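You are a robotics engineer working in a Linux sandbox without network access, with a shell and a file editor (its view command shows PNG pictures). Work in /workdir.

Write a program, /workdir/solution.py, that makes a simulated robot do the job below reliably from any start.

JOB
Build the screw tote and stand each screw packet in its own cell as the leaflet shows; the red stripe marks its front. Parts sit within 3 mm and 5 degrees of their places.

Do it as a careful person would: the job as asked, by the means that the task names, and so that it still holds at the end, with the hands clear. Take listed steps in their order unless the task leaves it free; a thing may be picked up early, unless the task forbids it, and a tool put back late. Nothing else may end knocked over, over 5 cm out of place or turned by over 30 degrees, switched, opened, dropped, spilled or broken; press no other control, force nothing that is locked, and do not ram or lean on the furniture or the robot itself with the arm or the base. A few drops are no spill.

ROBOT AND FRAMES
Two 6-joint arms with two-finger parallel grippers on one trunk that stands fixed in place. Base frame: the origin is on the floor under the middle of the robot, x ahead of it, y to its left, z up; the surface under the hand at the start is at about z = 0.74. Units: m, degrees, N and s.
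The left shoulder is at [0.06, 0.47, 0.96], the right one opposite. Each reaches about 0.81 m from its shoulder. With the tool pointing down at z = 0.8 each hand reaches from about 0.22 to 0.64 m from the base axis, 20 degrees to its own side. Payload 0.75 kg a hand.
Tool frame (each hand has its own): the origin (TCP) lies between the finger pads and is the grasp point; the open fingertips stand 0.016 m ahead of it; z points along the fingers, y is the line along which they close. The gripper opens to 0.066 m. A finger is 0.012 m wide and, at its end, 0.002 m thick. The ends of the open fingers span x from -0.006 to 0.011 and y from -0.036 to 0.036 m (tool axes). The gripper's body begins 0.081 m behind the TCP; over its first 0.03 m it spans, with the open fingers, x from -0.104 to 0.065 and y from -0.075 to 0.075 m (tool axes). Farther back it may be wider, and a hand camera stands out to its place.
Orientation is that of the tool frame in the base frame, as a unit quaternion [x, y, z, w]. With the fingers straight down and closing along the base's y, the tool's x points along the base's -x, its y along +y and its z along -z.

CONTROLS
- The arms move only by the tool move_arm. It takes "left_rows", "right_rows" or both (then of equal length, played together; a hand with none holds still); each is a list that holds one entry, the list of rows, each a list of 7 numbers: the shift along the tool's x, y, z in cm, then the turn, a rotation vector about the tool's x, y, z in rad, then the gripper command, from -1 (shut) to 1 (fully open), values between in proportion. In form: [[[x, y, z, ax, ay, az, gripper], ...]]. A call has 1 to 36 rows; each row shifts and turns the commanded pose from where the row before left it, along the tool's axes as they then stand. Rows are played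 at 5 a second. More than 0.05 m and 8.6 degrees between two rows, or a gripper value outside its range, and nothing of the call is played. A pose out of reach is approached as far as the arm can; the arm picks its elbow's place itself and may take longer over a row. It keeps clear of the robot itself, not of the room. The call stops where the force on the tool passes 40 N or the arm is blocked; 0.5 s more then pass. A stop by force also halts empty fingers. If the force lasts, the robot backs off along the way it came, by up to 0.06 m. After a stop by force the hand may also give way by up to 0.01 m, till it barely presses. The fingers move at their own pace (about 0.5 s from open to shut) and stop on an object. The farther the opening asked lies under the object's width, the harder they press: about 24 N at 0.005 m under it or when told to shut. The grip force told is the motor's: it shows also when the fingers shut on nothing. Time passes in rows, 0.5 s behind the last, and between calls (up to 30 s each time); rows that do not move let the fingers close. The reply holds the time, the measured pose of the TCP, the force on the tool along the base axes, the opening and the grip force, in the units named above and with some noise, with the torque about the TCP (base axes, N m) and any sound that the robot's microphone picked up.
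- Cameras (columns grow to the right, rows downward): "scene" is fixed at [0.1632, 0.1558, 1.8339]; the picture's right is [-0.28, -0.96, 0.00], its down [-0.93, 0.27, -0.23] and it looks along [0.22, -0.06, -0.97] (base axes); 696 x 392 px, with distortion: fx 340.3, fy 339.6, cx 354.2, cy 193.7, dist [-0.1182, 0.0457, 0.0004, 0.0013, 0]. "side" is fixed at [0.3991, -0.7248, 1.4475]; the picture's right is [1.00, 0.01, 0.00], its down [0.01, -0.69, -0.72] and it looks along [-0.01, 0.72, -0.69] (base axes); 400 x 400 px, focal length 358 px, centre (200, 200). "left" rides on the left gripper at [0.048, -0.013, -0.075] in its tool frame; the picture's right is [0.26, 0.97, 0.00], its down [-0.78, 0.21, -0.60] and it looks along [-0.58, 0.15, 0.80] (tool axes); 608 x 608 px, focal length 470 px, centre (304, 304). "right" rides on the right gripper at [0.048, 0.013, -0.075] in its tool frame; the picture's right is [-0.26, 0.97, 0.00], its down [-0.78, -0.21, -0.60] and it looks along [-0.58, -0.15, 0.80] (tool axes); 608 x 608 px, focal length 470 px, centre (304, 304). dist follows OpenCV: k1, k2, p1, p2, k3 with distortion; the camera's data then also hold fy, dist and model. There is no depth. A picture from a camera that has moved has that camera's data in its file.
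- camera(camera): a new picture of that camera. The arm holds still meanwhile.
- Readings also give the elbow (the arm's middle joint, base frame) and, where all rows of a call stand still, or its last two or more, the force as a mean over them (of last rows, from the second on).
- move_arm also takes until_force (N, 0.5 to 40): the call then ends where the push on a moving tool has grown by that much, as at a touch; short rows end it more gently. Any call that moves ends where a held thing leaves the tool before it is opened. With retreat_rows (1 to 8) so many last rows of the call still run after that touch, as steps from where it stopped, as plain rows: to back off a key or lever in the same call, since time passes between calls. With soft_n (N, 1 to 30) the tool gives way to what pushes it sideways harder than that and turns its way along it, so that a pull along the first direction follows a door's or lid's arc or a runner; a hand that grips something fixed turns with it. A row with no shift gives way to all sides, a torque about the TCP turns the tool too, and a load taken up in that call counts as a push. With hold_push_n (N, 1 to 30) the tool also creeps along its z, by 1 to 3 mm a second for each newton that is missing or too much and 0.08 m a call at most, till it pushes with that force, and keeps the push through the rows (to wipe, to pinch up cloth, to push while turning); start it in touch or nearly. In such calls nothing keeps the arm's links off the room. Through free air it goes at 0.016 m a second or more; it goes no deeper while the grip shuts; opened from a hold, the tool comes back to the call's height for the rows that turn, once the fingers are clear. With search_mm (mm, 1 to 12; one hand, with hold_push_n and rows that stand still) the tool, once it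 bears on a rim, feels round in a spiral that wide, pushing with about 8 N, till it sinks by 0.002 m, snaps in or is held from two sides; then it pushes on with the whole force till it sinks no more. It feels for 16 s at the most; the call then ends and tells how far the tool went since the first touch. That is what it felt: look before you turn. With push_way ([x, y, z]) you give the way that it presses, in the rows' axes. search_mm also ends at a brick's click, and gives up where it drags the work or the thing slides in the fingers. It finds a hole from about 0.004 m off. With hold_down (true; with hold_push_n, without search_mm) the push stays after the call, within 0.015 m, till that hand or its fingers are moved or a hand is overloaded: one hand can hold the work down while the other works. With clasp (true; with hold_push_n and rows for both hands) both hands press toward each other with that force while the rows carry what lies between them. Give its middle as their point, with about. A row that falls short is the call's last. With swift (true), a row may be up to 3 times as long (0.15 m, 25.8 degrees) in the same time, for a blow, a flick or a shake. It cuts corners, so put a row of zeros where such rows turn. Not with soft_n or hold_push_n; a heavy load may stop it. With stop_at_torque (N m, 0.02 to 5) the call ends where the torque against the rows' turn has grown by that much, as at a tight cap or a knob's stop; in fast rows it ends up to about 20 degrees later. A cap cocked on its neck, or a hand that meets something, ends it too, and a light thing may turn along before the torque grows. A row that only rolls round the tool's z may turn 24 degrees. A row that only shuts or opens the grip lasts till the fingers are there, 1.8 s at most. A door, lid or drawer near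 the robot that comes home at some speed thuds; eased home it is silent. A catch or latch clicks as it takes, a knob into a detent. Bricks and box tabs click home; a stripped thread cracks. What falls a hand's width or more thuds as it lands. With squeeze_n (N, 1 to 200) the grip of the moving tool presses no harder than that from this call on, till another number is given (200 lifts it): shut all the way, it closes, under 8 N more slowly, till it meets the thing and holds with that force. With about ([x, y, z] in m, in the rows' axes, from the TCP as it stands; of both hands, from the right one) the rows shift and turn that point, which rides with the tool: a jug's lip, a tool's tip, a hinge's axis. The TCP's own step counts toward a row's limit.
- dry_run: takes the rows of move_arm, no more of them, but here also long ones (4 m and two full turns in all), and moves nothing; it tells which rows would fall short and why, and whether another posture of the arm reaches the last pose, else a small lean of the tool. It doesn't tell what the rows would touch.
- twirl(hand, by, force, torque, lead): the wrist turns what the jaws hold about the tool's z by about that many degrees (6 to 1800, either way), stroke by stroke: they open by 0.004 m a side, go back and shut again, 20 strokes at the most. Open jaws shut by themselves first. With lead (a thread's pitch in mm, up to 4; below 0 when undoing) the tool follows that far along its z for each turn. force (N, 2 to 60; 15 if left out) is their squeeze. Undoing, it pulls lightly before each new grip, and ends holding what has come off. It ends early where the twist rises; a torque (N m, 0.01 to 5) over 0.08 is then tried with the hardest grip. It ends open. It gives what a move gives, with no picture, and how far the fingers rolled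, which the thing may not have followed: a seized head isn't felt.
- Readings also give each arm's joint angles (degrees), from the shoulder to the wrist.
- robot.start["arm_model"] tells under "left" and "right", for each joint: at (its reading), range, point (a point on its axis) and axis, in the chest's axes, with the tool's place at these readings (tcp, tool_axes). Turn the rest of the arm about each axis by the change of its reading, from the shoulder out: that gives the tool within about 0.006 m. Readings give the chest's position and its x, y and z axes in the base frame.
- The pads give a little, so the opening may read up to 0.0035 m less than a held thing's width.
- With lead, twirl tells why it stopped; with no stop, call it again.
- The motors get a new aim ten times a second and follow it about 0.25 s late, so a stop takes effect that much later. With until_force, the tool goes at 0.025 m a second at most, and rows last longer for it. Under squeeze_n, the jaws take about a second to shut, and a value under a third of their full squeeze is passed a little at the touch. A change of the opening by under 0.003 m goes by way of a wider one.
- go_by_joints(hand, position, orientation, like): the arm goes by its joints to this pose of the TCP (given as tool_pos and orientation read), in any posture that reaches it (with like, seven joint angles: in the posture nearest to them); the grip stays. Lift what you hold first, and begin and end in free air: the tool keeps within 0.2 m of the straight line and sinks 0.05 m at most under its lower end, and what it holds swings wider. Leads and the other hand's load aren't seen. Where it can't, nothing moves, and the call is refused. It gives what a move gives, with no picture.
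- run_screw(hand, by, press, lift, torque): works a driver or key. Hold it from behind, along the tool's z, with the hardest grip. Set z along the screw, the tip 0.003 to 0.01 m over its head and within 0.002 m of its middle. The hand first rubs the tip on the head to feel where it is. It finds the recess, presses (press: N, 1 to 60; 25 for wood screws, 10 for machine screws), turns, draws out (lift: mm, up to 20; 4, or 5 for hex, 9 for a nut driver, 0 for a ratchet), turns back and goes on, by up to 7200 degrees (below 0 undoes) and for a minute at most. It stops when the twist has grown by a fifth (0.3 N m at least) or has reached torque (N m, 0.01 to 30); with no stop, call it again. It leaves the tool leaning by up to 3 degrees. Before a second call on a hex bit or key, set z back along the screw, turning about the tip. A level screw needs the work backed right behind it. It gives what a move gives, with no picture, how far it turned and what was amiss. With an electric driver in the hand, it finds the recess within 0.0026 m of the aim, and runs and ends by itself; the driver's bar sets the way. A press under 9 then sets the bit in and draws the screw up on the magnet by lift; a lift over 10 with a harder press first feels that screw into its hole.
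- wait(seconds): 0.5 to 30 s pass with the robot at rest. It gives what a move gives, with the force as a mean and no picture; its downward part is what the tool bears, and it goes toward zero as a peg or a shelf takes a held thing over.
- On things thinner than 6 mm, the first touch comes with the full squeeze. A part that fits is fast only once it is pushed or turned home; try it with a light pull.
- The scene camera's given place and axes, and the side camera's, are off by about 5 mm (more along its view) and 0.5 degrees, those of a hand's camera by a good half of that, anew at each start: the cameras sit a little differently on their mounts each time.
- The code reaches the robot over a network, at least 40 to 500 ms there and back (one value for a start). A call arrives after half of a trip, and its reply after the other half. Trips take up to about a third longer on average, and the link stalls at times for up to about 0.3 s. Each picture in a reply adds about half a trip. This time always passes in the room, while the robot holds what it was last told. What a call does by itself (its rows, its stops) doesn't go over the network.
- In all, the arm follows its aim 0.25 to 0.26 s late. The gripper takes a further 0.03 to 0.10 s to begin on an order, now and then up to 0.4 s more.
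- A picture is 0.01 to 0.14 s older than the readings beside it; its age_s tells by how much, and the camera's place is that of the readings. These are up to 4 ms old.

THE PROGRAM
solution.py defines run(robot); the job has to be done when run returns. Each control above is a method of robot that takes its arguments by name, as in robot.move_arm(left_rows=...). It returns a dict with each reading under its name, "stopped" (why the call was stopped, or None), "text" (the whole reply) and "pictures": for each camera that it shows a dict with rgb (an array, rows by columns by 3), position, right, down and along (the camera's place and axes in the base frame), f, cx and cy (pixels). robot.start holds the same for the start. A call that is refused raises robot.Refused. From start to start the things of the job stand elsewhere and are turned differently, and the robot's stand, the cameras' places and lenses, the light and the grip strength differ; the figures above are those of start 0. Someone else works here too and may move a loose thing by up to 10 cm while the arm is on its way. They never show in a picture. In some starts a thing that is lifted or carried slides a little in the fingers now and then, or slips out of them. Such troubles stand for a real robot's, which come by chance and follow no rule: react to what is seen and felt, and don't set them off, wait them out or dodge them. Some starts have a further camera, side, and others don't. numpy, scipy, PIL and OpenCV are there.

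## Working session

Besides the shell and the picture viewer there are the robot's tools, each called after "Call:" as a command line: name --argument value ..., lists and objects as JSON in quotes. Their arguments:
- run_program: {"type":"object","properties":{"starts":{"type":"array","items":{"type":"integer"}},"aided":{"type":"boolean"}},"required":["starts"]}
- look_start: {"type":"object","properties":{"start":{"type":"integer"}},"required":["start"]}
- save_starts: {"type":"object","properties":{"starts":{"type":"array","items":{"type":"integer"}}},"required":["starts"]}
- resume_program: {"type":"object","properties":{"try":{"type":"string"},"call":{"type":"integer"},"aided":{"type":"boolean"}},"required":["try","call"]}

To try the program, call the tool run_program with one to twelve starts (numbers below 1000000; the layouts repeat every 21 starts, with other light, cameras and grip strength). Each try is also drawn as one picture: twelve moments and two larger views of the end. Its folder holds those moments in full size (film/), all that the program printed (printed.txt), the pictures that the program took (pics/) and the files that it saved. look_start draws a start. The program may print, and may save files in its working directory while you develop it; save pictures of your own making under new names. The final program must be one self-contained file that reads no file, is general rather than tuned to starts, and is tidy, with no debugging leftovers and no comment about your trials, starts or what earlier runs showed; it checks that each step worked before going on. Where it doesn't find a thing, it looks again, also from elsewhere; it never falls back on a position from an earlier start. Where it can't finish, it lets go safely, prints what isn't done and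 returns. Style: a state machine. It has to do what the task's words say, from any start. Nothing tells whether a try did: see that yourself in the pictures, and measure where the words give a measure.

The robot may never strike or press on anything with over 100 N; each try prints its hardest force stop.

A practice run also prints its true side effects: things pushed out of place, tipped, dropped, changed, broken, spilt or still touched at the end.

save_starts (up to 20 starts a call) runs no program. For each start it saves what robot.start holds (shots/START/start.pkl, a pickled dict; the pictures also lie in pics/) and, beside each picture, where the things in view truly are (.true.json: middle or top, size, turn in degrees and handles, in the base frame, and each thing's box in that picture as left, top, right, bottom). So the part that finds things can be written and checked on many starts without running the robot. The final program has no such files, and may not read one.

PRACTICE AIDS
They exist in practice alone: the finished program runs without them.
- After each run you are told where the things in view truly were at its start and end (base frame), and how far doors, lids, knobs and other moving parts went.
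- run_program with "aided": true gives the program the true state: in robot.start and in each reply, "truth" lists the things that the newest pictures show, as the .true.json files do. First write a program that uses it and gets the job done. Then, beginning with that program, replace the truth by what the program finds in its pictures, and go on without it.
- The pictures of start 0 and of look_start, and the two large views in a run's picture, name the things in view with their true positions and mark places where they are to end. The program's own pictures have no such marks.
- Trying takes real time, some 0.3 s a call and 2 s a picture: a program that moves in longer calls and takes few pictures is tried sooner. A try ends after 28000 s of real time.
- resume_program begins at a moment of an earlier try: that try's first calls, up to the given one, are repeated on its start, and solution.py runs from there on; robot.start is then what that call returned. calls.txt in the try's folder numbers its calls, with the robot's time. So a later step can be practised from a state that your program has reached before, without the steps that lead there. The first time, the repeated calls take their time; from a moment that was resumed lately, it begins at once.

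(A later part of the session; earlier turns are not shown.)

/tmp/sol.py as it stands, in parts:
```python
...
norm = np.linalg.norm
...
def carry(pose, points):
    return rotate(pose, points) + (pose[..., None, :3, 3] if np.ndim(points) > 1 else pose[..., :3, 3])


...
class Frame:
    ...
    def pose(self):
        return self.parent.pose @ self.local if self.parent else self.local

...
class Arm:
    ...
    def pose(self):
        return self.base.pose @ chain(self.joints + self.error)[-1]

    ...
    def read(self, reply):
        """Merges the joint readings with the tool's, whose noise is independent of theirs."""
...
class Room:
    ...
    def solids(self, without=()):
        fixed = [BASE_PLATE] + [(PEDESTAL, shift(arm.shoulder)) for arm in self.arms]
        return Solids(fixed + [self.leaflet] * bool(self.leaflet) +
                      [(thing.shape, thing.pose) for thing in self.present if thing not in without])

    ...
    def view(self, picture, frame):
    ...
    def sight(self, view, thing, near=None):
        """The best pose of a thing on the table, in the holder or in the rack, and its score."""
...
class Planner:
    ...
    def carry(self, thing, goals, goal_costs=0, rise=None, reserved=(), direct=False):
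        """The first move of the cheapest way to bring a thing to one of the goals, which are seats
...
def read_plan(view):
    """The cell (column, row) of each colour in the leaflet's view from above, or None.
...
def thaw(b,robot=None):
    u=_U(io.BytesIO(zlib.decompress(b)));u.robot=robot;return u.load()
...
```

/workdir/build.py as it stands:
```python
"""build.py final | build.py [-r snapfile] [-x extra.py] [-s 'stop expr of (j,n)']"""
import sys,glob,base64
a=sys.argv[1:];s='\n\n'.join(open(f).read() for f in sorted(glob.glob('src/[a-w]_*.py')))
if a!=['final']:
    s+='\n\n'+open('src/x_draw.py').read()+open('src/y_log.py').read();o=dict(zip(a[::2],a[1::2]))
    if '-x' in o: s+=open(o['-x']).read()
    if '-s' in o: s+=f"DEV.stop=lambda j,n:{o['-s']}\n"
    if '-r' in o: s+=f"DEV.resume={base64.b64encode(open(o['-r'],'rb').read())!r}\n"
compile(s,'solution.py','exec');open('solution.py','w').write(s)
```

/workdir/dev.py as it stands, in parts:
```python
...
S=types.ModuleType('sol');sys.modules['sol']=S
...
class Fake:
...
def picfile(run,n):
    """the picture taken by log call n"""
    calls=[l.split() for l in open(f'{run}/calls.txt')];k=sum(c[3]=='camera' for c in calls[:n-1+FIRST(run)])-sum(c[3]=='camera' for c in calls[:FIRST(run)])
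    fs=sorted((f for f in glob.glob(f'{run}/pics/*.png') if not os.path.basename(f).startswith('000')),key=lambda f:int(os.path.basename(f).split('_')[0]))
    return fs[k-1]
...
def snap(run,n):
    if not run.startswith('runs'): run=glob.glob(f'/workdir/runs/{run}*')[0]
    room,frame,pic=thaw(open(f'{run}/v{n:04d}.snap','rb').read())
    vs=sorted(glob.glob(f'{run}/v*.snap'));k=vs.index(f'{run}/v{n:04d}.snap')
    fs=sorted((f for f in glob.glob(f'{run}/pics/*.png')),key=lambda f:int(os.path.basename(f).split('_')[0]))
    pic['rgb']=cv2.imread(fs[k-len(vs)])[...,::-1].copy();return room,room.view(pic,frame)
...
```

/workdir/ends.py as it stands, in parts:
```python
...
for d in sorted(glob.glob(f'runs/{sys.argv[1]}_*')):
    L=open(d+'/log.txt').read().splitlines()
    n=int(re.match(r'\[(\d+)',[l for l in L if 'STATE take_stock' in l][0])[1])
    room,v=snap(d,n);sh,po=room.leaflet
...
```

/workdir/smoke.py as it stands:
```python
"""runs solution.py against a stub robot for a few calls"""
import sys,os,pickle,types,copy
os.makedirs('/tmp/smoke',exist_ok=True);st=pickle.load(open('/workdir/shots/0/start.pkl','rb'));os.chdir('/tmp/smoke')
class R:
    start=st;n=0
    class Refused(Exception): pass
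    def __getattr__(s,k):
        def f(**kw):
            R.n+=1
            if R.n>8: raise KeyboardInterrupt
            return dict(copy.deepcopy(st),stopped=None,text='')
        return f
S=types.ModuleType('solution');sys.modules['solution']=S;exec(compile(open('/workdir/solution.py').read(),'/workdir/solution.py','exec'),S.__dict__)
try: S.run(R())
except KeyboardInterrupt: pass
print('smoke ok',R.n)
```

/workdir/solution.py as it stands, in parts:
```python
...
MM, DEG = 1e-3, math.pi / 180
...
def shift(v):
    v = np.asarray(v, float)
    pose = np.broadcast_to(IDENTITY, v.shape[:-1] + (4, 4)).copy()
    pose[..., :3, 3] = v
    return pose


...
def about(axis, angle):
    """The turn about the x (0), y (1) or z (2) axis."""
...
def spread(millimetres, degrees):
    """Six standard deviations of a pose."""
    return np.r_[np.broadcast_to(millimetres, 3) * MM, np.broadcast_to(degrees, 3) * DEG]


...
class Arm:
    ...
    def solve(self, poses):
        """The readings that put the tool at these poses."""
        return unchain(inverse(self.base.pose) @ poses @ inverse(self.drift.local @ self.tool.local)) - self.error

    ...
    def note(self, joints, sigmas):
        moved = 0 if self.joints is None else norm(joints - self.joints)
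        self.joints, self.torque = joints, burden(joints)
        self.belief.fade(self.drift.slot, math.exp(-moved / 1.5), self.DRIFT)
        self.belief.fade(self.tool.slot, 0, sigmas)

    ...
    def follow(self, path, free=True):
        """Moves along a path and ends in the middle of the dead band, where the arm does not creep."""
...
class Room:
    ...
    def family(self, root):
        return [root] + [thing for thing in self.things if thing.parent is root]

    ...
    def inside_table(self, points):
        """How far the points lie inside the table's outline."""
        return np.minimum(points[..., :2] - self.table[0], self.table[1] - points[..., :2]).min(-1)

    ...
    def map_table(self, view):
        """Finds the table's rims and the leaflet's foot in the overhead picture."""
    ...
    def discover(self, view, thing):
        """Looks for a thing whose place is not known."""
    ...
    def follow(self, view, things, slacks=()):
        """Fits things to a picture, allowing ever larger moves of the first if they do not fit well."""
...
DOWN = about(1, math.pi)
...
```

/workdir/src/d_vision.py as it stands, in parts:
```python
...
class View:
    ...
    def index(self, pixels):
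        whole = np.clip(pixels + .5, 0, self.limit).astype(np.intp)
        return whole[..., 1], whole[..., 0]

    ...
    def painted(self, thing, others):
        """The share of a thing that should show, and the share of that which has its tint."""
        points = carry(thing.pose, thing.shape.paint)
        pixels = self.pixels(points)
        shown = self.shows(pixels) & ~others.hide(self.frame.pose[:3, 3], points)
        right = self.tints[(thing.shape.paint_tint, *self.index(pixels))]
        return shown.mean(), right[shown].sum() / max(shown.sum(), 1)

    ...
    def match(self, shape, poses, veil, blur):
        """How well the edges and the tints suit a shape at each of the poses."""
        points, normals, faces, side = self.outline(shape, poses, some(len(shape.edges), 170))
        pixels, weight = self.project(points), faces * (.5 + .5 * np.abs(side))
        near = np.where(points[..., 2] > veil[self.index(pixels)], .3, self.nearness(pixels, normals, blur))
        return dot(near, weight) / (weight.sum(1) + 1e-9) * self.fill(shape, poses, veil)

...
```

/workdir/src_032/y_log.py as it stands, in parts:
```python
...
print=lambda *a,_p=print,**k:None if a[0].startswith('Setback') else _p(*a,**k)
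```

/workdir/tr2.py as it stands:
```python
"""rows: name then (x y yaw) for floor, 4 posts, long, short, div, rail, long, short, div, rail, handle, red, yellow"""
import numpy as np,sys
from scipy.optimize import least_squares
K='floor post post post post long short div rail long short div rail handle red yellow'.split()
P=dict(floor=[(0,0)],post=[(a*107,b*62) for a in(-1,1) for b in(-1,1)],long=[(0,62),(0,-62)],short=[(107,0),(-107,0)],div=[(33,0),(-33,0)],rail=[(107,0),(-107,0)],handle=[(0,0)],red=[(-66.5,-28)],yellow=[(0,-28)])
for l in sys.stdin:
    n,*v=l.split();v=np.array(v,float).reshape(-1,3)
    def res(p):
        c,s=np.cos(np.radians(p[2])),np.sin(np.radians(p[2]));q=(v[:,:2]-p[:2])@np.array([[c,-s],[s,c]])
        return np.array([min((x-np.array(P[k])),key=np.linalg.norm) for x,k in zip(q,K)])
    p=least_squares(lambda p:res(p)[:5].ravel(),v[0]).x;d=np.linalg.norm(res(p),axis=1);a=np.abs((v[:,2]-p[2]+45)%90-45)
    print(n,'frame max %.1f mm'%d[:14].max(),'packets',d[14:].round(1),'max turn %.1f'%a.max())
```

```bash
cd /workdir && export OMP_NUM_THREADS=1 OPENBLAS_NUM_THREADS=1 && cat > t_boost.py <<'EOF'
from dev import *
import re
mode=sys.argv[1];C=collections.Counter();rng=np.random.default_rng(1);t0=time.time()
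def load(run,f,gain):
    room,frame,pic=thaw(open(f,'rb').read());vs=sorted(glob.glob(f'{run}/v*.snap'));k=vs.index(f)
    fs=sorted(glob.glob(f'{run}/pics/*.png'),key=lambda f:int(os.path.basename(f).split('_')[0]))
    pic['rgb']=np.clip(cv2.imread(fs[k-len(vs)])[...,::-1]*np.array(gain),0,255);return room,frame,pic
if mode=='leaf':
    for run in sorted(glob.glob('runs/02[7-9]_*')+glob.glob('runs/03[01]_*')):
        if not os.path.exists(run+'/log.txt'): continue
        L=[l for l in open(run+'/log.txt') if 'STATE take_stock' in l]
        n=int(re.match(r'\[(\d+)',L[0])[1])
        for gain in((1,1,1),(1.3,1.15,1.05),(1.35,1.35,1.35),(1.15,1.25,1.4)):
            room,frame,pic=load(run,f'{run}/v{n:04d}.snap',gain)
            for b in(1,1.1):
                S.BEYOND_CLIPPING=(b,1,1);p=read_plan(room.view(pic,frame))
                C[gain,b,'none' if not p else 'ok' if p==dict(red=[-1,-1],yellow=[0,-1],green=[1,-1],blue=[-1,1],orange=[0,1],purple=[1,1]) else 'WRONG']+=1
else:
    runs=['027_start100025','027_start100030','029_start200004','030_start200010','028_start65','031_start200030'] if mode=='real' else [r[5:] for r in glob.glob('runs/031_*')]
    while time.time()-t0<150:
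        run='runs/'+rng.choice(runs);f=rng.choice(sorted(glob.glob(run+'/v*.snap'))[14:])
        room,frame,pic=load(run,f,(1,1,1) if mode=='real' else (1.4,1.22,1.12))
        if frame is room.overhead or (pic['rgb'][...,0]>247).mean()<.01: continue
        V={}
        for b in(1,1.1): S.BEYOND_CLIPPING=(b,1,1);V[b]=room.view(pic,frame)
        for t in [room.holder]+room.small:
            if t.parent or not t.checked or norm(t.middle-frame.pose[:3,3])>.3+2*t.shape.size or V[1].painted(t,room.solids([t]))[0]<.9: continue
            for b,v in V.items():
                S.RANDOM=np.random.default_rng(0);p,s=room.sight(v,t,t.middle)
                C[t.shape.kind,b,'miss' if s<.3 else 'ok' if norm(carry(p,t.shape.middle)-t.middle)<.008 else 'off']+=1
print(mode,sorted(C.items()))
EOF
(python3 t_boost.py real; ) & (python3 t_boost.py synth; python3 t_boost.py leaf); wait
```

```text
real [(('holder', 1, 'miss'), 1), (('holder', 1, 'ok'), 4), (('holder', 1.1, 'ok'), 5), (('packet', 1, 'miss'), 2), (('packet', 1, 'ok'), 34), (('packet', 1.1, 'miss'), 2), (('packet', 1.1, 'ok'), 34), (('post', 1, 'ok'), 22), (('post', 1.1, 'ok'), 22), (('rail', 1, 'ok'), 21), (('rail', 1.1, 'ok'), 21)]
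synth [(('holder', 1, 'ok'), 4), (('holder', 1.1, 'ok'), 4), (('packet', 1, 'miss'), 3), (('packet', 1, 'off'), 3), (('packet', 1, 'ok'), 44), (('packet', 1.1, 'miss'), 3), (('packet', 1.1, 'off'), 3), (('packet', 1.1, 'ok'), 44), (('post', 1, 'ok'), 26), (('post', 1.1, 'ok'), 26), (('rail', 1, 'miss'), 4), (('rail', 1, 'ok'), 4), (('rail', 1.1, 'ok'), 8)]
leaf [(((1, 1, 1), 1, 'ok'), 60), (((1, 1, 1), 1.1, 'ok'), 60), (((1.15, 1.25, 1.4), 1, 'ok'), 60), (((1.15, 1.25, 1.4), 1.1, 'ok'), 60), (((1.3, 1.15, 1.05), 1, 'ok'), 60), (((1.3, 1.15, 1.05), 1.1, 'ok'), 60), (((1.35, 1.35, 1.35), 1, 'ok'), 60), (((1.35, 1.35, 1.35), 1.1, 'ok'), 60)]
```

```bash
cd /workdir && export OMP_NUM_THREADS=1 OPENBLAS_NUM_THREADS=1 && cat > t_surv2.py <<'EOF'
from dev import *
st=pickle.load(open('shots/0/start.pkl','rb'));N=0
for run in sorted(glob.glob('runs/02[5-9]_*')+glob.glob('runs/03*_*'))[int(sys.argv[1])::2]:
    f=sorted(glob.glob(run+'/pics/00[1-9]_scene.png'))[0]
    pic=json.load(open(f[:-3]+'json'));pic['rgb']=cv2.imread(f)[...,::-1].copy();st['pictures']['scene']=pic;room=Room(Fake(st))
    for arm in room.arms: arm.note(arm.solve(shift(np.multiply([.2,.67,1.05],[1,arm.outward,1]))@about(2,55*DEG*arm.outward)@DOWN),spread(.3,.1))
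    v=room.view(pic,room.overhead);room.map_table(v);out=[];N+=1
    for t in room.things:
        if not t.found and not t.parent:
            if room.discover(v,t) and t in (room.floor,room.rack): room.follow(v,room.family(t))
            if not t.found or room.inside_table(t.middle)<0: out.append(t.name+(' outside' if t.found else ' missed'))
    if out: print(run,out,flush=True)
print(N,'pictures')
EOF
python3 t_surv2.py 0 & python3 t_surv2.py 1; wait; python3 build.py final && python3 smoke.py && python3 unused.py && awk 'length>120' solution.py | wc -l; diff final_032.py solution.py
```

```text
runs/029_start200016 ['rail outside']
runs/030_start200010 ['post missed']
runs/032_start200058 ['rail outside']
48 pictures
48 pictures
smoke ok 9
never loaded ['_']
undefined set()
0
517a518
> BEYOND_CLIPPING = (1.1, 1, 1)       # where a bright picture's red is at its limit, it may truly be stronger
538a540,547
> def tints_of(image):
>     """The hue of each pixel, and for each material the pixels that may show it."""
>     hue, saturation, value = cv2.split(cv2.cvtColor(image.astype(np.float32), cv2.COLOR_RGB2HSV))
>     hue = (hue + 30) % 360 - 30
>     return hue, np.array([(hue > low) & (hue < high) & (saturation > least) & (value > .07)
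>                           for low, high, least in TINTS.values()])
> 
> 
576,579c585,586
<         hue, self.saturation, self.value = cv2.split(cv2.cvtColor(self.image, cv2.COLOR_RGB2HSV))
<         self.hue = (hue + 30) % 360 - 30
<         self.tints = np.array([(self.hue > low) & (self.hue < high) & (self.saturation > least) & (self.value > .07)
<                                for low, high, least in TINTS.values()])
---
>         self.hue, self.tints = tints_of(self.image * np.where(self.raw > 247, BEYOND_CLIPPING, 1))
>         self.tints |= tints_of(self.image)[1]
```

```bash
cd /workdir && cp -r src src_033 && cp solution.py final_033.py
```

```text
(no output)
```

Call:
run_program --starts '[200048,200050,200051,200052,200053,200054,200055,200065,200066,200070,200077,200061]'

```text
start 200048: the program ran to its end; ended at 1731 s after 941 calls; force stops 0; side effects: none; picture: runs/034_start200048/film.png
truly, at the start (base frame, m): tote floor middle [0.552, -0.067, 0.749], turned -90.0 degrees; grooved corner post middle [0.482, 0.119, 0.778], turned 31.0 degrees; grooved corner post middle [0.41, 0.087, 0.778], turned -75.0 degrees; grooved corner post middle [0.317, 0.006, 0.778], turned 54.0 degrees; grooved corner post middle [0.329, -0.114, 0.778], turned 34.0 degrees; long side board middle [0.373, 0.22, 0.77], turned -86.0 degrees; short end board middle [0.453, 0.226, 0.77], turned -86.0 degrees; notched divider middle [0.533, 0.232, 0.774], turned -86.0 degrees; cap rail middle [0.313, 0.125, 0.748], turned 91.0 degrees; long side board middle [0.413, 0.223, 0.77], turned -86.0 degrees; short end board middle [0.493, 0.229, 0.77], turned -86.0 degrees; notched divider middle [0.573, 0.235, 0.774], turned -86.0 degrees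; cap rail middle [0.491, -0.254, 0.748], turned -7.0 degrees; handle board middle [0.613, 0.237, 0.806], turned -86.0 degrees; red screw packet middle [0.539, -0.487, 0.773], turned 47.0 degrees; yellow screw packet middle [0.38, -0.335, 0.773], turned 69.0 degrees
truly, at the end (base frame, m): tote floor middle [0.521, -0.039, 0.749], turned -89.0 degrees; grooved corner post middle [0.456, 0.067, 0.782], turned 91.0 degrees; grooved corner post middle [0.58, 0.069, 0.782], turned 1.0 degrees; grooved corner post middle [0.585, -0.146, 0.782], turned -89.0 degrees; grooved corner post middle [0.461, -0.148, 0.782], turned -179.0 degrees; long side board middle [0.459, -0.041, 0.78], turned -89.0 degrees; short end board middle [0.519, 0.068, 0.78], turned 1.0 degrees; notched divider middle [0.52, -0.007, 0.774], turned 1.0 degrees; cap rail middle [0.519, 0.068, 0.811], turned -179.0 degrees; long side board middle [0.583, -0.039, 0.78], turned 91.0 degrees; short end board middle [0.522, -0.147, 0.78], turned 1.0 degrees; notched divider middle [0.521, -0.073, 0.774], turned 1.0 degrees; cap rail middle [0.523, -0.147, 0.811], turned 1.0 degrees; handle board middle [0.52, -0.039, 0.816], turned -89.0 degrees; red screw packet middle [0.492, 0.028, 0.791], turned 91.0 degrees; yellow screw packet middle [0.492, -0.041, 0.791], turned -89.0 degrees
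Setback: the red packet has moved.
The tote is built and filled.

start 200050: the program ran to its end; ended at 1792 s after 912 calls; force stops 0; side effects: none; picture: runs/034_start200050/film.png
truly, at the start (base frame, m): tote floor middle [0.473, 0.08, 0.749], turned -89.0 degrees; grooved corner post middle [0.35, 0.133, 0.784], turned -90.0 degrees; grooved corner post middle [0.625, 0.038, 0.778], turned -101.0 degrees; grooved corner post middle [0.389, -0.283, 0.778], turned -3.0 degrees; grooved corner post middle [0.512, -0.101, 0.778], turned -180.0 degrees; long side board middle [0.349, 0.327, 0.77], turned -96.0 degrees; short end board middle [0.429, 0.319, 0.77], turned -96.0 degrees; notched divider middle [0.508, 0.31, 0.774], turned -96.0 degrees; cap rail middle [0.297, 0.209, 0.748], turned -87.0 degrees; long side board middle [0.389, 0.323, 0.77], turned -96.0 degrees; short end board middle [0.469, 0.314, 0.77], turned -96.0 degrees; notched divider middle [0.548, 0.306, 0.774], turned -96.0 degrees; cap rail middle [0.275, -0.003, 0.748], turned 83.0 degrees; handle board middle [0.588, 0.301, 0.806], turned -96.0 degrees; red screw packet middle [0.591, -0.147, 0.773], turned 141.0 degrees; yellow screw packet middle [0.693, -0.304, 0.773], turned -178.0 degrees
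truly, at the end (base frame, m): tote floor middle [0.47, 0.034, 0.749], turned -90.0 degrees; grooved corner post middle [0.531, 0.142, 0.782], turned 0.0 degrees; grooved corner post middle [0.407, 0.141, 0.782], turned 91.0 degrees; grooved corner post middle [0.532, -0.072, 0.782], turned -90.0 degrees; grooved corner post middle [0.408, -0.073, 0.782], turned -180.0 degrees; long side board middle [0.532, 0.035, 0.78], turned -90.0 degrees; short end board middle [0.469, 0.141, 0.78], turned 0.0 degrees; notched divider middle [0.47, 0.067, 0.774], turned 0.0 degrees; cap rail middle [0.47, 0.142, 0.811], turned -180.0 degrees; long side board middle [0.408, 0.034, 0.78], turned 90.0 degrees; short end board middle [0.47, -0.073, 0.78], turned -180.0 degrees; notched divider middle [0.471, 0.001, 0.774], turned 0.0 degrees; cap rail middle [0.471, -0.073, 0.811], turned 0.0 degrees; handle board middle [0.471, 0.034, 0.816], turned -90.0 degrees; red screw packet middle [0.441, 0.1, 0.791], turned 91.0 degrees; yellow screw packet middle [0.442, 0.034, 0.791], turned 90.0 degrees
The tote is built and filled.

start 200051: the program ran to its end; ended at 2174 s after 1096 calls; force stops 0; side effects: none; picture: runs/034_start200051/film.png
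truly, at the start (base frame, m): tote floor middle [0.471, 0.026, 0.749], turned -90.0 degrees; grooved corner post middle [0.397, -0.169, 0.778], turned 76.0 degrees; grooved corner post middle [0.598, 0.01, 0.778], turned 170.0 degrees; grooved corner post middle [0.517, -0.16, 0.778], turned -31.0 degrees; grooved corner post middle [0.371, -0.295, 0.778], turned 5.0 degrees; long side board middle [0.375, 0.277, 0.77], turned -69.0 degrees; short end board middle [0.449, 0.306, 0.77], turned -69.0 degrees; notched divider middle [0.524, 0.334, 0.774], turned -69.0 degrees; cap rail middle [0.284, 0.176, 0.748], turned -77.0 degrees; long side board middle [0.412, 0.291, 0.77], turned -69.0 degrees; short end board middle [0.487, 0.32, 0.77], turned -69.0 degrees; notched divider middle [0.561, 0.349, 0.774], turned -69.0 degrees; cap rail middle [0.278, -0.092, 0.748], turned -75.0 degrees; handle board middle [0.599, 0.363, 0.806], turned -69.0 degrees; red screw packet middle [0.414, -0.233, 0.773], turned 111.0 degrees; yellow screw packet middle [0.316, -0.398, 0.773], turned -144.0 degrees
truly, at the end (base frame, m): tote floor middle [0.471, 0.005, 0.749], turned -89.0 degrees; grooved corner post middle [0.41, -0.103, 0.782], turned -179.0 degrees; grooved corner post middle [0.407, 0.111, 0.782], turned 91.0 degrees; grooved corner post middle [0.534, -0.102, 0.782], turned -89.0 degrees; grooved corner post middle [0.531, 0.113, 0.782], turned 1.0 degrees; long side board middle [0.408, 0.003, 0.78], turned 91.0 degrees; short end board middle [0.469, 0.112, 0.78], turned 1.0 degrees; notched divider middle [0.47, 0.038, 0.774], turned 1.0 degrees; cap rail middle [0.469, 0.112, 0.811], turned -179.0 degrees; long side board middle [0.532, 0.005,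 0.78], turned 91.0 degrees; short end board middle [0.471, -0.102, 0.78], turned 1.0 degrees; notched divider middle [0.471, -0.028, 0.774], turned 1.0 degrees; cap rail middle [0.471, -0.102, 0.811], turned 1.0 degrees; handle board middle [0.471, 0.004, 0.816], turned -89.0 degrees; red screw packet middle [0.441, 0.071, 0.791], turned -90.0 degrees; yellow screw packet middle [0.442, 0.004, 0.791], turned 90.0 degrees
Setback: the right arm stopped: stopped in row 11 (right hand): the held thing left the tool; the commanded pose is now the measured one.
Setback: the red packet is not where it was seen.
Setback: the left arm stopped: stopped in row 7 (left hand): the held thing left the tool; the commanded pose is now the measured one.
The tote is built and filled.

start 200052: the program ran to its end; ended at 1906 s after 978 calls; force stops 0; side effects: none; picture: runs/034_start200052/film.png
truly, at the start (base frame, m): tote floor middle [0.533, 0.023, 0.749], turned -96.0 degrees; grooved corner post middle [0.489, 0.465, 0.778], turned 68.0 degrees; grooved corner post middle [0.527, -0.238, 0.778], turned 162.0 degrees; grooved corner post middle [0.51, 0.216, 0.778], turned 160.0 degrees; grooved corner post middle [0.378, -0.371, 0.778], turned -31.0 degrees; long side board middle [0.327, 0.323, 0.77], turned -91.0 degrees; short end board middle [0.406, 0.321, 0.77], turned -91.0 degrees; notched divider middle [0.486, 0.319, 0.774], turned -91.0 degrees; cap rail middle [0.273, 0.169, 0.748], turned 87.0 degrees; long side board middle [0.367, 0.322, 0.77], turned -91.0 degrees; short end board middle [0.446, 0.32, 0.77], turned -91.0 degrees; notched divider middle [0.526, 0.318, 0.774], turned -91.0 degrees; cap rail middle [0.274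, -0.052, 0.748], turned -96.0 degrees; handle board middle [0.566, 0.317, 0.806], turned -91.0 degrees; red screw packet middle [0.361, -0.224, 0.773], turned 65.0 degrees; yellow screw packet middle [0.363, -0.308, 0.773], turned -175.0 degrees
truly, at the end (base frame, m): tote floor middle [0.47, 0.016, 0.749], turned -91.0 degrees; grooved corner post middle [0.533, 0.122, 0.782], turned -1.0 degrees; grooved corner post middle [0.406, -0.091, 0.782], turned 179.0 degrees; grooved corner post middle [0.409, 0.124, 0.782], turned 89.0 degrees; grooved corner post middle [0.53, -0.092, 0.782], turned -91.0 degrees; long side board middle [0.532, 0.015, 0.78], turned -91.0 degrees; short end board middle [0.472, 0.123, 0.78], turned -1.0 degrees; notched divider middle [0.47, 0.048, 0.774], turned -1.0 degrees; cap rail middle [0.472, 0.124, 0.811], turned 179.0 degrees; long side board middle [0.408, 0.017, 0.78], turned 89.0 degrees; short end board middle [0.468, -0.092, 0.78], turned 179.0 degrees; notched divider middle [0.469, -0.018, 0.774], turned -1.0 degrees; cap rail middle [0.468, -0.092, 0.811], turned 0.0 degrees; handle board middle [0.469, 0.016, 0.816], turned -91.0 degrees; red screw packet middle [0.442, 0.083, 0.791], turned -91.0 degrees; yellow screw packet middle [0.441, 0.016, 0.791], turned -91.0 degrees
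Setback: the purple packet has moved.
Setback: the right arm stopped: stopped in row 8 (right hand): the held thing left the tool; the commanded pose is now the measured one.
The tote is built and filled.

start 200053: the program ran to its end; ended at 1804 s after 1033 calls; force stops 0; side effects: none; picture: runs/034_start200053/film.png
truly, at the start (base frame, m): tote floor middle [0.497, -0.048, 0.749], turned -85.0 degrees; grooved corner post middle [0.338, 0.119, 0.778], turned 69.0 degrees; grooved corner post middle [0.275, -0.214, 0.778], turned -169.0 degrees; grooved corner post middle [0.614, -0.248, 0.778], turned -134.0 degrees; grooved corner post middle [0.698, -0.246, 0.778], turned 49.0 degrees; long side board middle [0.361, 0.258, 0.77], turned -95.0 degrees; short end board middle [0.441, 0.251, 0.77], turned -95.0 degrees; notched divider middle [0.52, 0.244, 0.774], turned -95.0 degrees; cap rail middle [0.285, 0.154, 0.748], turned 93.0 degrees; long side board middle [0.401, 0.255, 0.77], turned -95.0 degrees; short end board middle [0.48, 0.248, 0.77], turned -95.0 degrees; notched divider middle [0.56, 0.24, 0.774], turned -95.0 degrees; cap rail middle [0.282, -0.095, 0.748], turned -99.0 degrees; handle board middle [0.6, 0.237, 0.806], turned -95.0 degrees; red screw packet middle [0.526, -0.359, 0.773], turned -122.0 degrees; yellow screw packet middle [0.354, -0.484, 0.773], turned -178.0 degrees
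truly, at the end (base frame, m): tote floor middle [0.469, -0.02, 0.749], turned -92.0 degrees; grooved corner post middle [0.409, 0.089, 0.782], turned 88.0 degrees; grooved corner post middle [0.404, -0.125, 0.782], turned 179.0 degrees; grooved corner post middle [0.528, -0.128, 0.782], turned -91.0 degrees; grooved corner post middle [0.533, 0.086, 0.782], turned -2.0 degrees; long side board middle [0.406, -0.017, 0.78], turned 89.0 degrees; short end board middle [0.471, 0.088, 0.78], turned -2.0 degrees; notched divider middle [0.469, 0.014, 0.774], turned -2.0 degrees; cap rail middle [0.471, 0.088, 0.811], turned -1.0 degrees; long side board middle [0.531, -0.02, 0.78], turned 89.0 degrees; short end board middle [0.466, -0.127, 0.78], turned -1.0 degrees; notched divider middle [0.467, -0.052, 0.774], turned 178.0 degrees; cap rail middle [0.466, -0.127, 0.811], turned 179.0 degrees; handle board middle [0.469, -0.019, 0.816], turned -92.0 degrees; red screw packet middle [0.442, 0.048, 0.791], turned 89.0 degrees; yellow screw packet middle [0.439, -0.019, 0.791], turned 88.0 degrees
The tote is built and filled.

start 200054: the program ran to its end; ended at 1695 s after 965 calls; force stops 0; side effects: none; picture: runs/034_start200054/film.png
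truly, at the start (base frame, m): tote floor middle [0.549, 0.006, 0.749], turned -91.0 degrees; grooved corner post middle [0.519, 0.185, 0.778], turned 45.0 degrees; grooved corner post middle [0.387, 0.137, 0.778], turned 86.0 degrees; grooved corner post middle [0.338, -0.265, 0.778], turned 62.0 degrees; grooved corner post middle [0.462, -0.268, 0.778], turned 44.0 degrees; long side board middle [0.367, 0.346, 0.77], turned -105.0 degrees; short end board middle [0.444, 0.326, 0.77], turned -105.0 degrees; notched divider middle [0.522, 0.306, 0.774], turned -105.0 degrees; cap rail middle [0.311, 0.105, 0.748], turned -90.0 degrees; long side board middle [0.406, 0.336, 0.77], turned -105.0 degrees; short end board middle [0.483, 0.316, 0.77], turned -105.0 degrees; notched divider middle [0.561, 0.296, 0.774], turned -105.0 degrees; cap rail middle [0.34, -0.083, 0.748], turned -97.0 degrees; handle board middle [0.599, 0.286, 0.806], turned -105.0 degrees; red screw packet middle [0.565, -0.302, 0.773], turned 7.0 degrees; yellow screw packet middle [0.407, -0.352, 0.773], turned 86.0 degrees
truly, at the end (base frame, m): tote floor middle [0.518, -0.01, 0.749], turned -94.0 degrees; grooved corner post middle [0.463, 0.101, 0.782], turned 86.0 degrees; grooved corner post middle [0.587, 0.093, 0.782], turned -4.0 degrees; grooved corner post middle [0.449, -0.113, 0.782], turned 176.0 degrees; grooved corner post middle [0.573, -0.121, 0.782], turned -94.0 degrees; long side board middle [0.58, -0.013, 0.78], turned 86.0 degrees; short end board middle [0.524, 0.097, 0.78], turned -3.0 degrees; notched divider middle [0.52, 0.023, 0.774], turned -4.0 degrees; cap rail middle [0.525, 0.097, 0.811], turned 176.0 degrees; long side board middle [0.456, -0.005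, 0.78], turned -94.0 degrees; short end board middle [0.511, -0.117, 0.78], turned 176.0 degrees; notched divider middle [0.516, -0.043, 0.774], turned -4.0 degrees; cap rail middle [0.512, -0.117, 0.811], turned 176.0 degrees; handle board middle [0.519, -0.01, 0.816], turned -94.0 degrees; red screw packet middle [0.494, 0.059, 0.791], turned -94.0 degrees; yellow screw packet middle [0.49, -0.007, 0.791], turned -94.0 degrees
Setback: the left camera does not find the floor of the tote.
Setback: the right arm stopped: stopped in row 5 (right hand): the arm was blocked; the commanded pose is now the measured one.
The tote is built and filled.

start 200055: the program ran to its end; ended at 1696 s after 978 calls; force stops 0; side effects: none; picture: runs/034_start200055/film.png
truly, at the start (base frame, m): tote floor middle [0.549, 0.023, 0.749], turned -88.0 degrees; grooved corner post middle [0.498, 0.232, 0.778], turned 147.0 degrees; grooved corner post middle [0.354, 0.144, 0.778], turned 145.0 degrees; grooved corner post middle [0.675, -0.165, 0.778], turned -136.0 degrees; grooved corner post middle [0.394, 0.225, 0.778], turned -11.0 degrees; long side board middle [0.369, 0.356, 0.77], turned -90.0 degrees; short end board middle [0.449, 0.356, 0.77], turned -90.0 degrees; notched divider middle [0.529, 0.356, 0.774], turned -90.0 degrees; cap rail middle [0.307, 0.128, 0.748], turned 93.0 degrees; long side board middle [0.409, 0.356, 0.77], turned -90.0 degrees; short end board middle [0.489, 0.356, 0.77], turned -90.0 degrees; notched divider middle [0.569, 0.356, 0.774], turned -90.0 degrees; cap rail middle [0.375, -0.188, 0.748], turned 2.0 degrees; handle board middle [0.609, 0.356, 0.806], turned -90.0 degrees; red screw packet middle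 [0.485, -0.274, 0.773], turned 81.0 degrees; yellow screw packet middle [0.568, -0.194, 0.773], turned 125.0 degrees
truly, at the end (base frame, m): tote floor middle [0.516, 0.002, 0.749], turned -91.0 degrees; grooved corner post middle [0.579, 0.108, 0.782], turned -1.0 degrees; grooved corner post middle [0.452, -0.105, 0.782], turned 179.0 degrees; grooved corner post middle [0.576, -0.107, 0.782], turned -91.0 degrees; grooved corner post middle [0.455, 0.11, 0.782], turned 89.0 degrees; long side board middle [0.453, 0.003, 0.78], turned -91.0 degrees; short end board middle [0.517, 0.109, 0.78], turned -1.0 degrees; notched divider middle [0.516, 0.035, 0.774], turned -1.0 degrees; cap rail middle [0.516, 0.11, 0.811], turned -1.0 degrees; long side board middle [0.577, 0.001, 0.78], turned -91.0 degrees; short end board middle [0.514, -0.106, 0.78], turned -1.0 degrees; notched divider middle [0.515, -0.032, 0.774], turned -1.0 degrees; cap rail middle [0.514, -0.106, 0.811], turned -1.0 degrees; handle board middle [0.516, 0.001, 0.816], turned -91.0 degrees; red screw packet middle [0.487, 0.069, 0.791], turned -90.0 degrees; yellow screw packet middle [0.487, 0.003, 0.791], turned 89.0 degrees
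The tote is built and filled.

start 200065: the program ran to its end; ended at 1643 s after 926 calls; force stops 0; side effects: none; picture: runs/034_start200065/film.png
truly, at the start (base frame, m): tote floor middle [0.534, 0.045, 0.749], turned -91.0 degrees; grooved corner post middle [0.383, 0.209, 0.778], turned -48.0 degrees; grooved corner post middle [0.669, 0.018, 0.778], turned 5.0 degrees; grooved corner post middle [0.411, 0.002, 0.784], turned -89.0 degrees; grooved corner post middle [0.637, -0.116, 0.778], turned -28.0 degrees; long side board middle [0.316, 0.339, 0.77], turned -86.0 degrees; short end board middle [0.395, 0.344, 0.77], turned -86.0 degrees; notched divider middle [0.475, 0.35, 0.774], turned -86.0 degrees; cap rail middle [0.335, 0.078, 0.748], turned -112.0 degrees; long side board middle [0.355, 0.342, 0.77], turned -86.0 degrees; short end board middle [0.435, 0.347, 0.77], turned -86.0 degrees; notched divider middle [0.515, 0.353, 0.774], turned -86.0 degrees; cap rail middle [0.522, -0.21, 0.748], turned 99.0 degrees; handle board middle [0.555, 0.356, 0.806], turned -86.0 degrees; red screw packet middle [0.494, -0.346, 0.773], turned -73.0 degrees; yellow screw packet middle [0.642, -0.221, 0.773], turned 132.0 degrees
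truly, at the end (base frame, m): tote floor middle [0.533, 0.01, 0.749], turned -92.0 degrees; grooved corner post middle [0.474, 0.119, 0.782], turned 89.0 degrees; grooved corner post middle [0.598, 0.115, 0.782], turned -1.0 degrees; grooved corner post middle [0.468, -0.096, 0.782], turned 178.0 degrees; grooved corner post middle [0.592, -0.099, 0.782], turned -91.0 degrees; long side board middle [0.471, 0.012, 0.78], turned -92.0 degrees; short end board middle [0.536, 0.117, 0.78], turned -1.0 degrees; notched divider middle [0.533, 0.043, 0.775], turned -1.0 degrees; cap rail middle [0.536, 0.118, 0.811], turned 178.0 degrees; long side board middle [0.595, 0.008, 0.78], turned -92.0 degrees; short end board middle [0.53, -0.098, 0.78], turned -2.0 degrees; notched divider middle [0.532, -0.023, 0.774], turned -2.0 degrees; cap rail middle [0.531, -0.098, 0.811], turned -2.0 degrees; handle board middle [0.532, 0.011, 0.816], turned -92.0 degrees; red screw packet middle [0.506, 0.079, 0.791], turned 89.0 degrees; yellow screw packet middle [0.506, 0.011, 0.791], turned 89.0 degrees
Setback: the blue packet has moved.
The tote is built and filled.

start 200066: the program ran to its end; ended at 1923 s after 1066 calls; force stops 0; side effects: none; picture: runs/034_start200066/film.png
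truly, at the start (base frame, m): tote floor middle [0.473, 0.124, 0.749], turned -87.0 degrees; grooved corner post middle [0.598, 0.28, 0.778], turned 161.0 degrees; grooved corner post middle [0.347, 0.183, 0.784], turned -93.0 degrees; grooved corner post middle [0.336, 0.002, 0.778], turned 87.0 degrees; grooved corner post middle [0.348, -0.148, 0.778], turned -101.0 degrees; long side board middle [0.351, 0.42, 0.77], turned -80.0 degrees; short end board middle [0.43, 0.434, 0.77], turned -80.0 degrees; notched divider middle [0.509, 0.447, 0.774], turned -80.0 degrees; cap rail middle [0.278, 0.236, 0.748], turned -100.0 degrees; long side board middle [0.391, 0.427, 0.77], turned -80.0 degrees; short end board middle [0.47, 0.441, 0.77], turned -80.0 degrees; notched divider middle [0.548, 0.454, 0.774], turned -80.0 degrees; cap rail middle [0.269, -0.001, 0.748], turned -90.0 degrees; handle board middle [0.588, 0.461, 0.806], turned -80.0 degrees; red screw packet middle [0.277, -0.183, 0.773], turned -129.0 degrees; yellow screw packet middle [0.388, -0.234, 0.773], turned -149.0 degrees
truly, at the end (base frame, m): tote floor middle [0.466, 0.037, 0.749], turned -90.0 degrees; grooved corner post middle [0.527, 0.144, 0.782], turned 0.0 degrees; grooved corner post middle [0.403, 0.144, 0.782], turned 90.0 degrees; grooved corner post middle [0.528, -0.07, 0.782], turned -90.0 degrees; grooved corner post middle [0.404, -0.07, 0.782], turned -180.0 degrees; long side board middle [0.403, 0.037, 0.78], turned 90.0 degrees; short end board middle [0.465, 0.144, 0.78], turned 0.0 degrees; notched divider middle [0.465, 0.07, 0.774], turned 0.0 degrees; cap rail middle [0.466, 0.145, 0.811], turned 180.0 degrees; long side board middle [0.527, 0.037,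 0.78], turned -90.0 degrees; short end board middle [0.465, -0.07, 0.78], turned -180.0 degrees; notched divider middle [0.465, 0.004, 0.774], turned 0.0 degrees; cap rail middle [0.465, -0.071, 0.811], turned -180.0 degrees; handle board middle [0.466, 0.038, 0.816], turned -90.0 degrees; red screw packet middle [0.437, 0.102, 0.791], turned 90.0 degrees; yellow screw packet middle [0.437, 0.037, 0.791], turned 90.0 degrees
Setback: the red packet has moved.
The tote is built and filled.

start 200070: the program ran to its end; ended at 1875 s after 1048 calls; force stops 0; side effects: none; picture: runs/034_start200070/film.png
truly, at the start (base frame, m): tote floor middle [0.593, 0.099, 0.749], turned -90.0 degrees; grooved corner post middle [0.713, 0.279, 0.778], turned -13.0 degrees; grooved corner post middle [0.368, 0.326, 0.778], turned 57.0 degrees; grooved corner post middle [0.542, 0.285, 0.778], turned -36.0 degrees; grooved corner post middle [0.454, 0.26, 0.778], turned 174.0 degrees; long side board middle [0.42, 0.408, 0.77], turned -96.0 degrees; short end board middle [0.5, 0.399, 0.77], turned -96.0 degrees; notched divider middle [0.579, 0.391, 0.774], turned -96.0 degrees; cap rail middle [0.364, 0.187, 0.748], turned -70.0 degrees; long side board middle [0.46, 0.403, 0.77], turned -96.0 degrees; short end board middle [0.54, 0.395, 0.77], turned -96.0 degrees; notched divider middle [0.619, 0.386, 0.774], turned -96.0 degrees; cap rail middle [0.399, -0.042, 0.748], turned -88.0 degrees; handle board middle [0.659, 0.382, 0.806], turned -96.0 degrees; red screw packet middle [0.414, -0.186, 0.773], turned 173.0 degrees; yellow screw packet middle [0.502, -0.168, 0.773], turned 12.0 degrees
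truly, at the end (base frame, m): tote floor middle [0.561, 0.029, 0.749], turned -92.0 degrees; grooved corner post middle [0.618, -0.08, 0.782], turned -92.0 degrees; grooved corner post middle [0.494, -0.076, 0.782], turned 178.0 degrees; grooved corner post middle [0.626, 0.134, 0.782], turned -2.0 degrees; grooved corner post middle [0.502, 0.138, 0.782], turned 88.0 degrees; long side board middle [0.622, 0.027, 0.78], turned 88.0 degrees; short end board middle [0.564, 0.136, 0.78], turned -2.0 degrees; notched divider middle [0.561, 0.062, 0.774], turned -2.0 degrees; cap rail middle [0.564, 0.136, 0.811], turned -2.0 degrees; long side board middle [0.498, 0.032, 0.78], turned -92.0 degrees; short end board middle [0.556, -0.078, 0.78], turned 178.0 degrees; notched divider middle [0.559, -0.004, 0.774], turned -2.0 degrees; cap rail middle [0.557, -0.079, 0.811], turned -2.0 degrees; handle board middle [0.56, 0.029, 0.816], turned -92.0 degrees; red screw packet middle [0.535, 0.096, 0.791], turned -92.0 degrees; yellow screw packet middle [0.532, 0.029, 0.791], turned 89.0 degrees
The tote is built and filled.

start 200077: the program ran to its end; ended at 1834 s after 947 calls; force stops 0; side effects: none; picture: runs/034_start200077/film.png
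truly, at the start (base frame, m): tote floor middle [0.578, 0.113, 0.749], turned -101.0 degrees; grooved corner post middle [0.384, -0.053, 0.778], turned -92.0 degrees; grooved corner post middle [0.392, 0.26, 0.778], turned -41.0 degrees; grooved corner post middle [0.344, -0.245, 0.778], turned 163.0 degrees; grooved corner post middle [0.398, 0.027, 0.784], turned -89.0 degrees; long side board middle [0.401, 0.446, 0.77], turned -97.0 degrees; short end board middle [0.48, 0.437, 0.77], turned -97.0 degrees; notched divider middle [0.56, 0.427, 0.774], turned -97.0 degrees; cap rail middle [0.318, 0.18, 0.748], turned 110.0 degrees; long side board middle [0.44, 0.441, 0.77], turned -97.0 degrees; short end board middle [0.52, 0.432, 0.77], turned -97.0 degrees; notched divider middle [0.599, 0.423, 0.774], turned -97.0 degrees; cap rail middle [0.327, -0.026, 0.748], turned -106.0 degrees; handle board middle [0.639, 0.418, 0.806], turned -97.0 degrees; red screw packet middle [0.441, -0.25, 0.773], turned -14.0 degrees; yellow screw packet middle [0.615, -0.264, 0.773], turned 159.0 degrees
truly, at the end (base frame, m): tote floor middle [0.516, 0.034, 0.749], turned -91.0 degrees; grooved corner post middle [0.575, -0.075, 0.782], turned -91.0 degrees; grooved corner post middle [0.457, 0.143, 0.782], turned 89.0 degrees; grooved corner post middle [0.451, -0.071, 0.782], turned 179.0 degrees; long side board middle [0.454, 0.035, 0.78], turned -92.0 degrees; short end board middle [0.518, 0.142, 0.78], turned -2.0 degrees; notched divider middle [0.517, 0.067, 0.774], turned -1.0 degrees; cap rail middle [0.519, 0.142, 0.811], turned 179.0 degrees; long side board middle [0.578, 0.032, 0.78], turned -91.0 degrees; short end board middle [0.513, -0.073,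 0.78], turned -2.0 degrees; notched divider middle [0.515, 0.001, 0.774], turned -1.0 degrees; cap rail middle [0.514, -0.073, 0.811], turned 179.0 degrees; handle board middle [0.517, 0.034, 0.816], turned -91.0 degrees; red screw packet middle [0.49, 0.101, 0.791], turned -91.0 degrees; yellow screw packet middle [0.488, 0.036, 0.791], turned 89.0 degrees; green screw packet middle [0.487, -0.032, 0.791], turned 88.0 degrees
The tote is built and filled.

start 200061: the program ran to its end; ended at 2123 s after 1060 calls; force stops 0; side effects: none; picture: runs/034_start200061/film.png
truly, at the start (base frame, m): tote floor middle [0.552, 0.105, 0.749], turned 89.0 degrees; grooved corner post middle [0.344, 0.022, 0.778], turned -71.0 degrees; grooved corner post middle [0.52, 0.285, 0.778], turned 63.0 degrees; grooved corner post middle [0.486, -0.151, 0.778], turned 11.0 degrees; grooved corner post middle [0.358, -0.096, 0.778], turned 6.0 degrees; long side board middle [0.398, 0.426, 0.77], turned -102.0 degrees; short end board middle [0.476, 0.409, 0.77], turned -102.0 degrees; notched divider middle [0.554, 0.392, 0.774], turned -102.0 degrees; cap rail middle [0.323, 0.137, 0.748], turned 94.0 degrees; long side board middle [0.437, 0.418, 0.77], turned -102.0 degrees; short end board middle [0.515, 0.401, 0.77], turned -102.0 degrees; notched divider middle [0.593, 0.384, 0.774], turned -102.0 degrees; cap rail middle [0.54, -0.241, 0.748], turned -79.0 degrees; handle board middle [0.632, 0.375, 0.806], turned -102.0 degrees; red screw packet middle [0.45, -0.227, 0.773], turned 179.0 degrees; yellow screw packet middle [0.681, -0.382, 0.773], turned 61.0 degrees
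truly, at the end (base frame, m): tote floor middle [0.516, 0.013, 0.749], turned 90.0 degrees; grooved corner post middle [0.454, 0.12, 0.782], turned 90.0 degrees; grooved corner post middle [0.578, 0.12, 0.782], turned 0.0 degrees; grooved corner post middle [0.577, -0.094, 0.782], turned -90.0 degrees; grooved corner post middle [0.453, -0.094, 0.782], turned 180.0 degrees; long side board middle [0.578, 0.012, 0.78], turned 90.0 degrees; short end board middle [0.516, 0.121, 0.78], turned -180.0 degrees; notched divider middle [0.516, 0.046, 0.774], turned 180.0 degrees; cap rail middle [0.517, 0.12, 0.811], turned 180.0 degrees; long side board middle [0.454, 0.013, 0.78], turned 90.0 degrees; short end board middle [0.516, -0.094, 0.78], turned 0.0 degrees; notched divider middle [0.516, -0.02, 0.774], turned 0.0 degrees; cap rail middle [0.516, -0.094, 0.811], turned -180.0 degrees; handle board middle [0.517, 0.013, 0.816], turned 90.0 degrees; red screw packet middle [0.544, -0.053, 0.791], turned -90.0 degrees; yellow screw packet middle [0.544, 0.012, 0.791], turned 90.0 degrees
The tote is built and filled.
```

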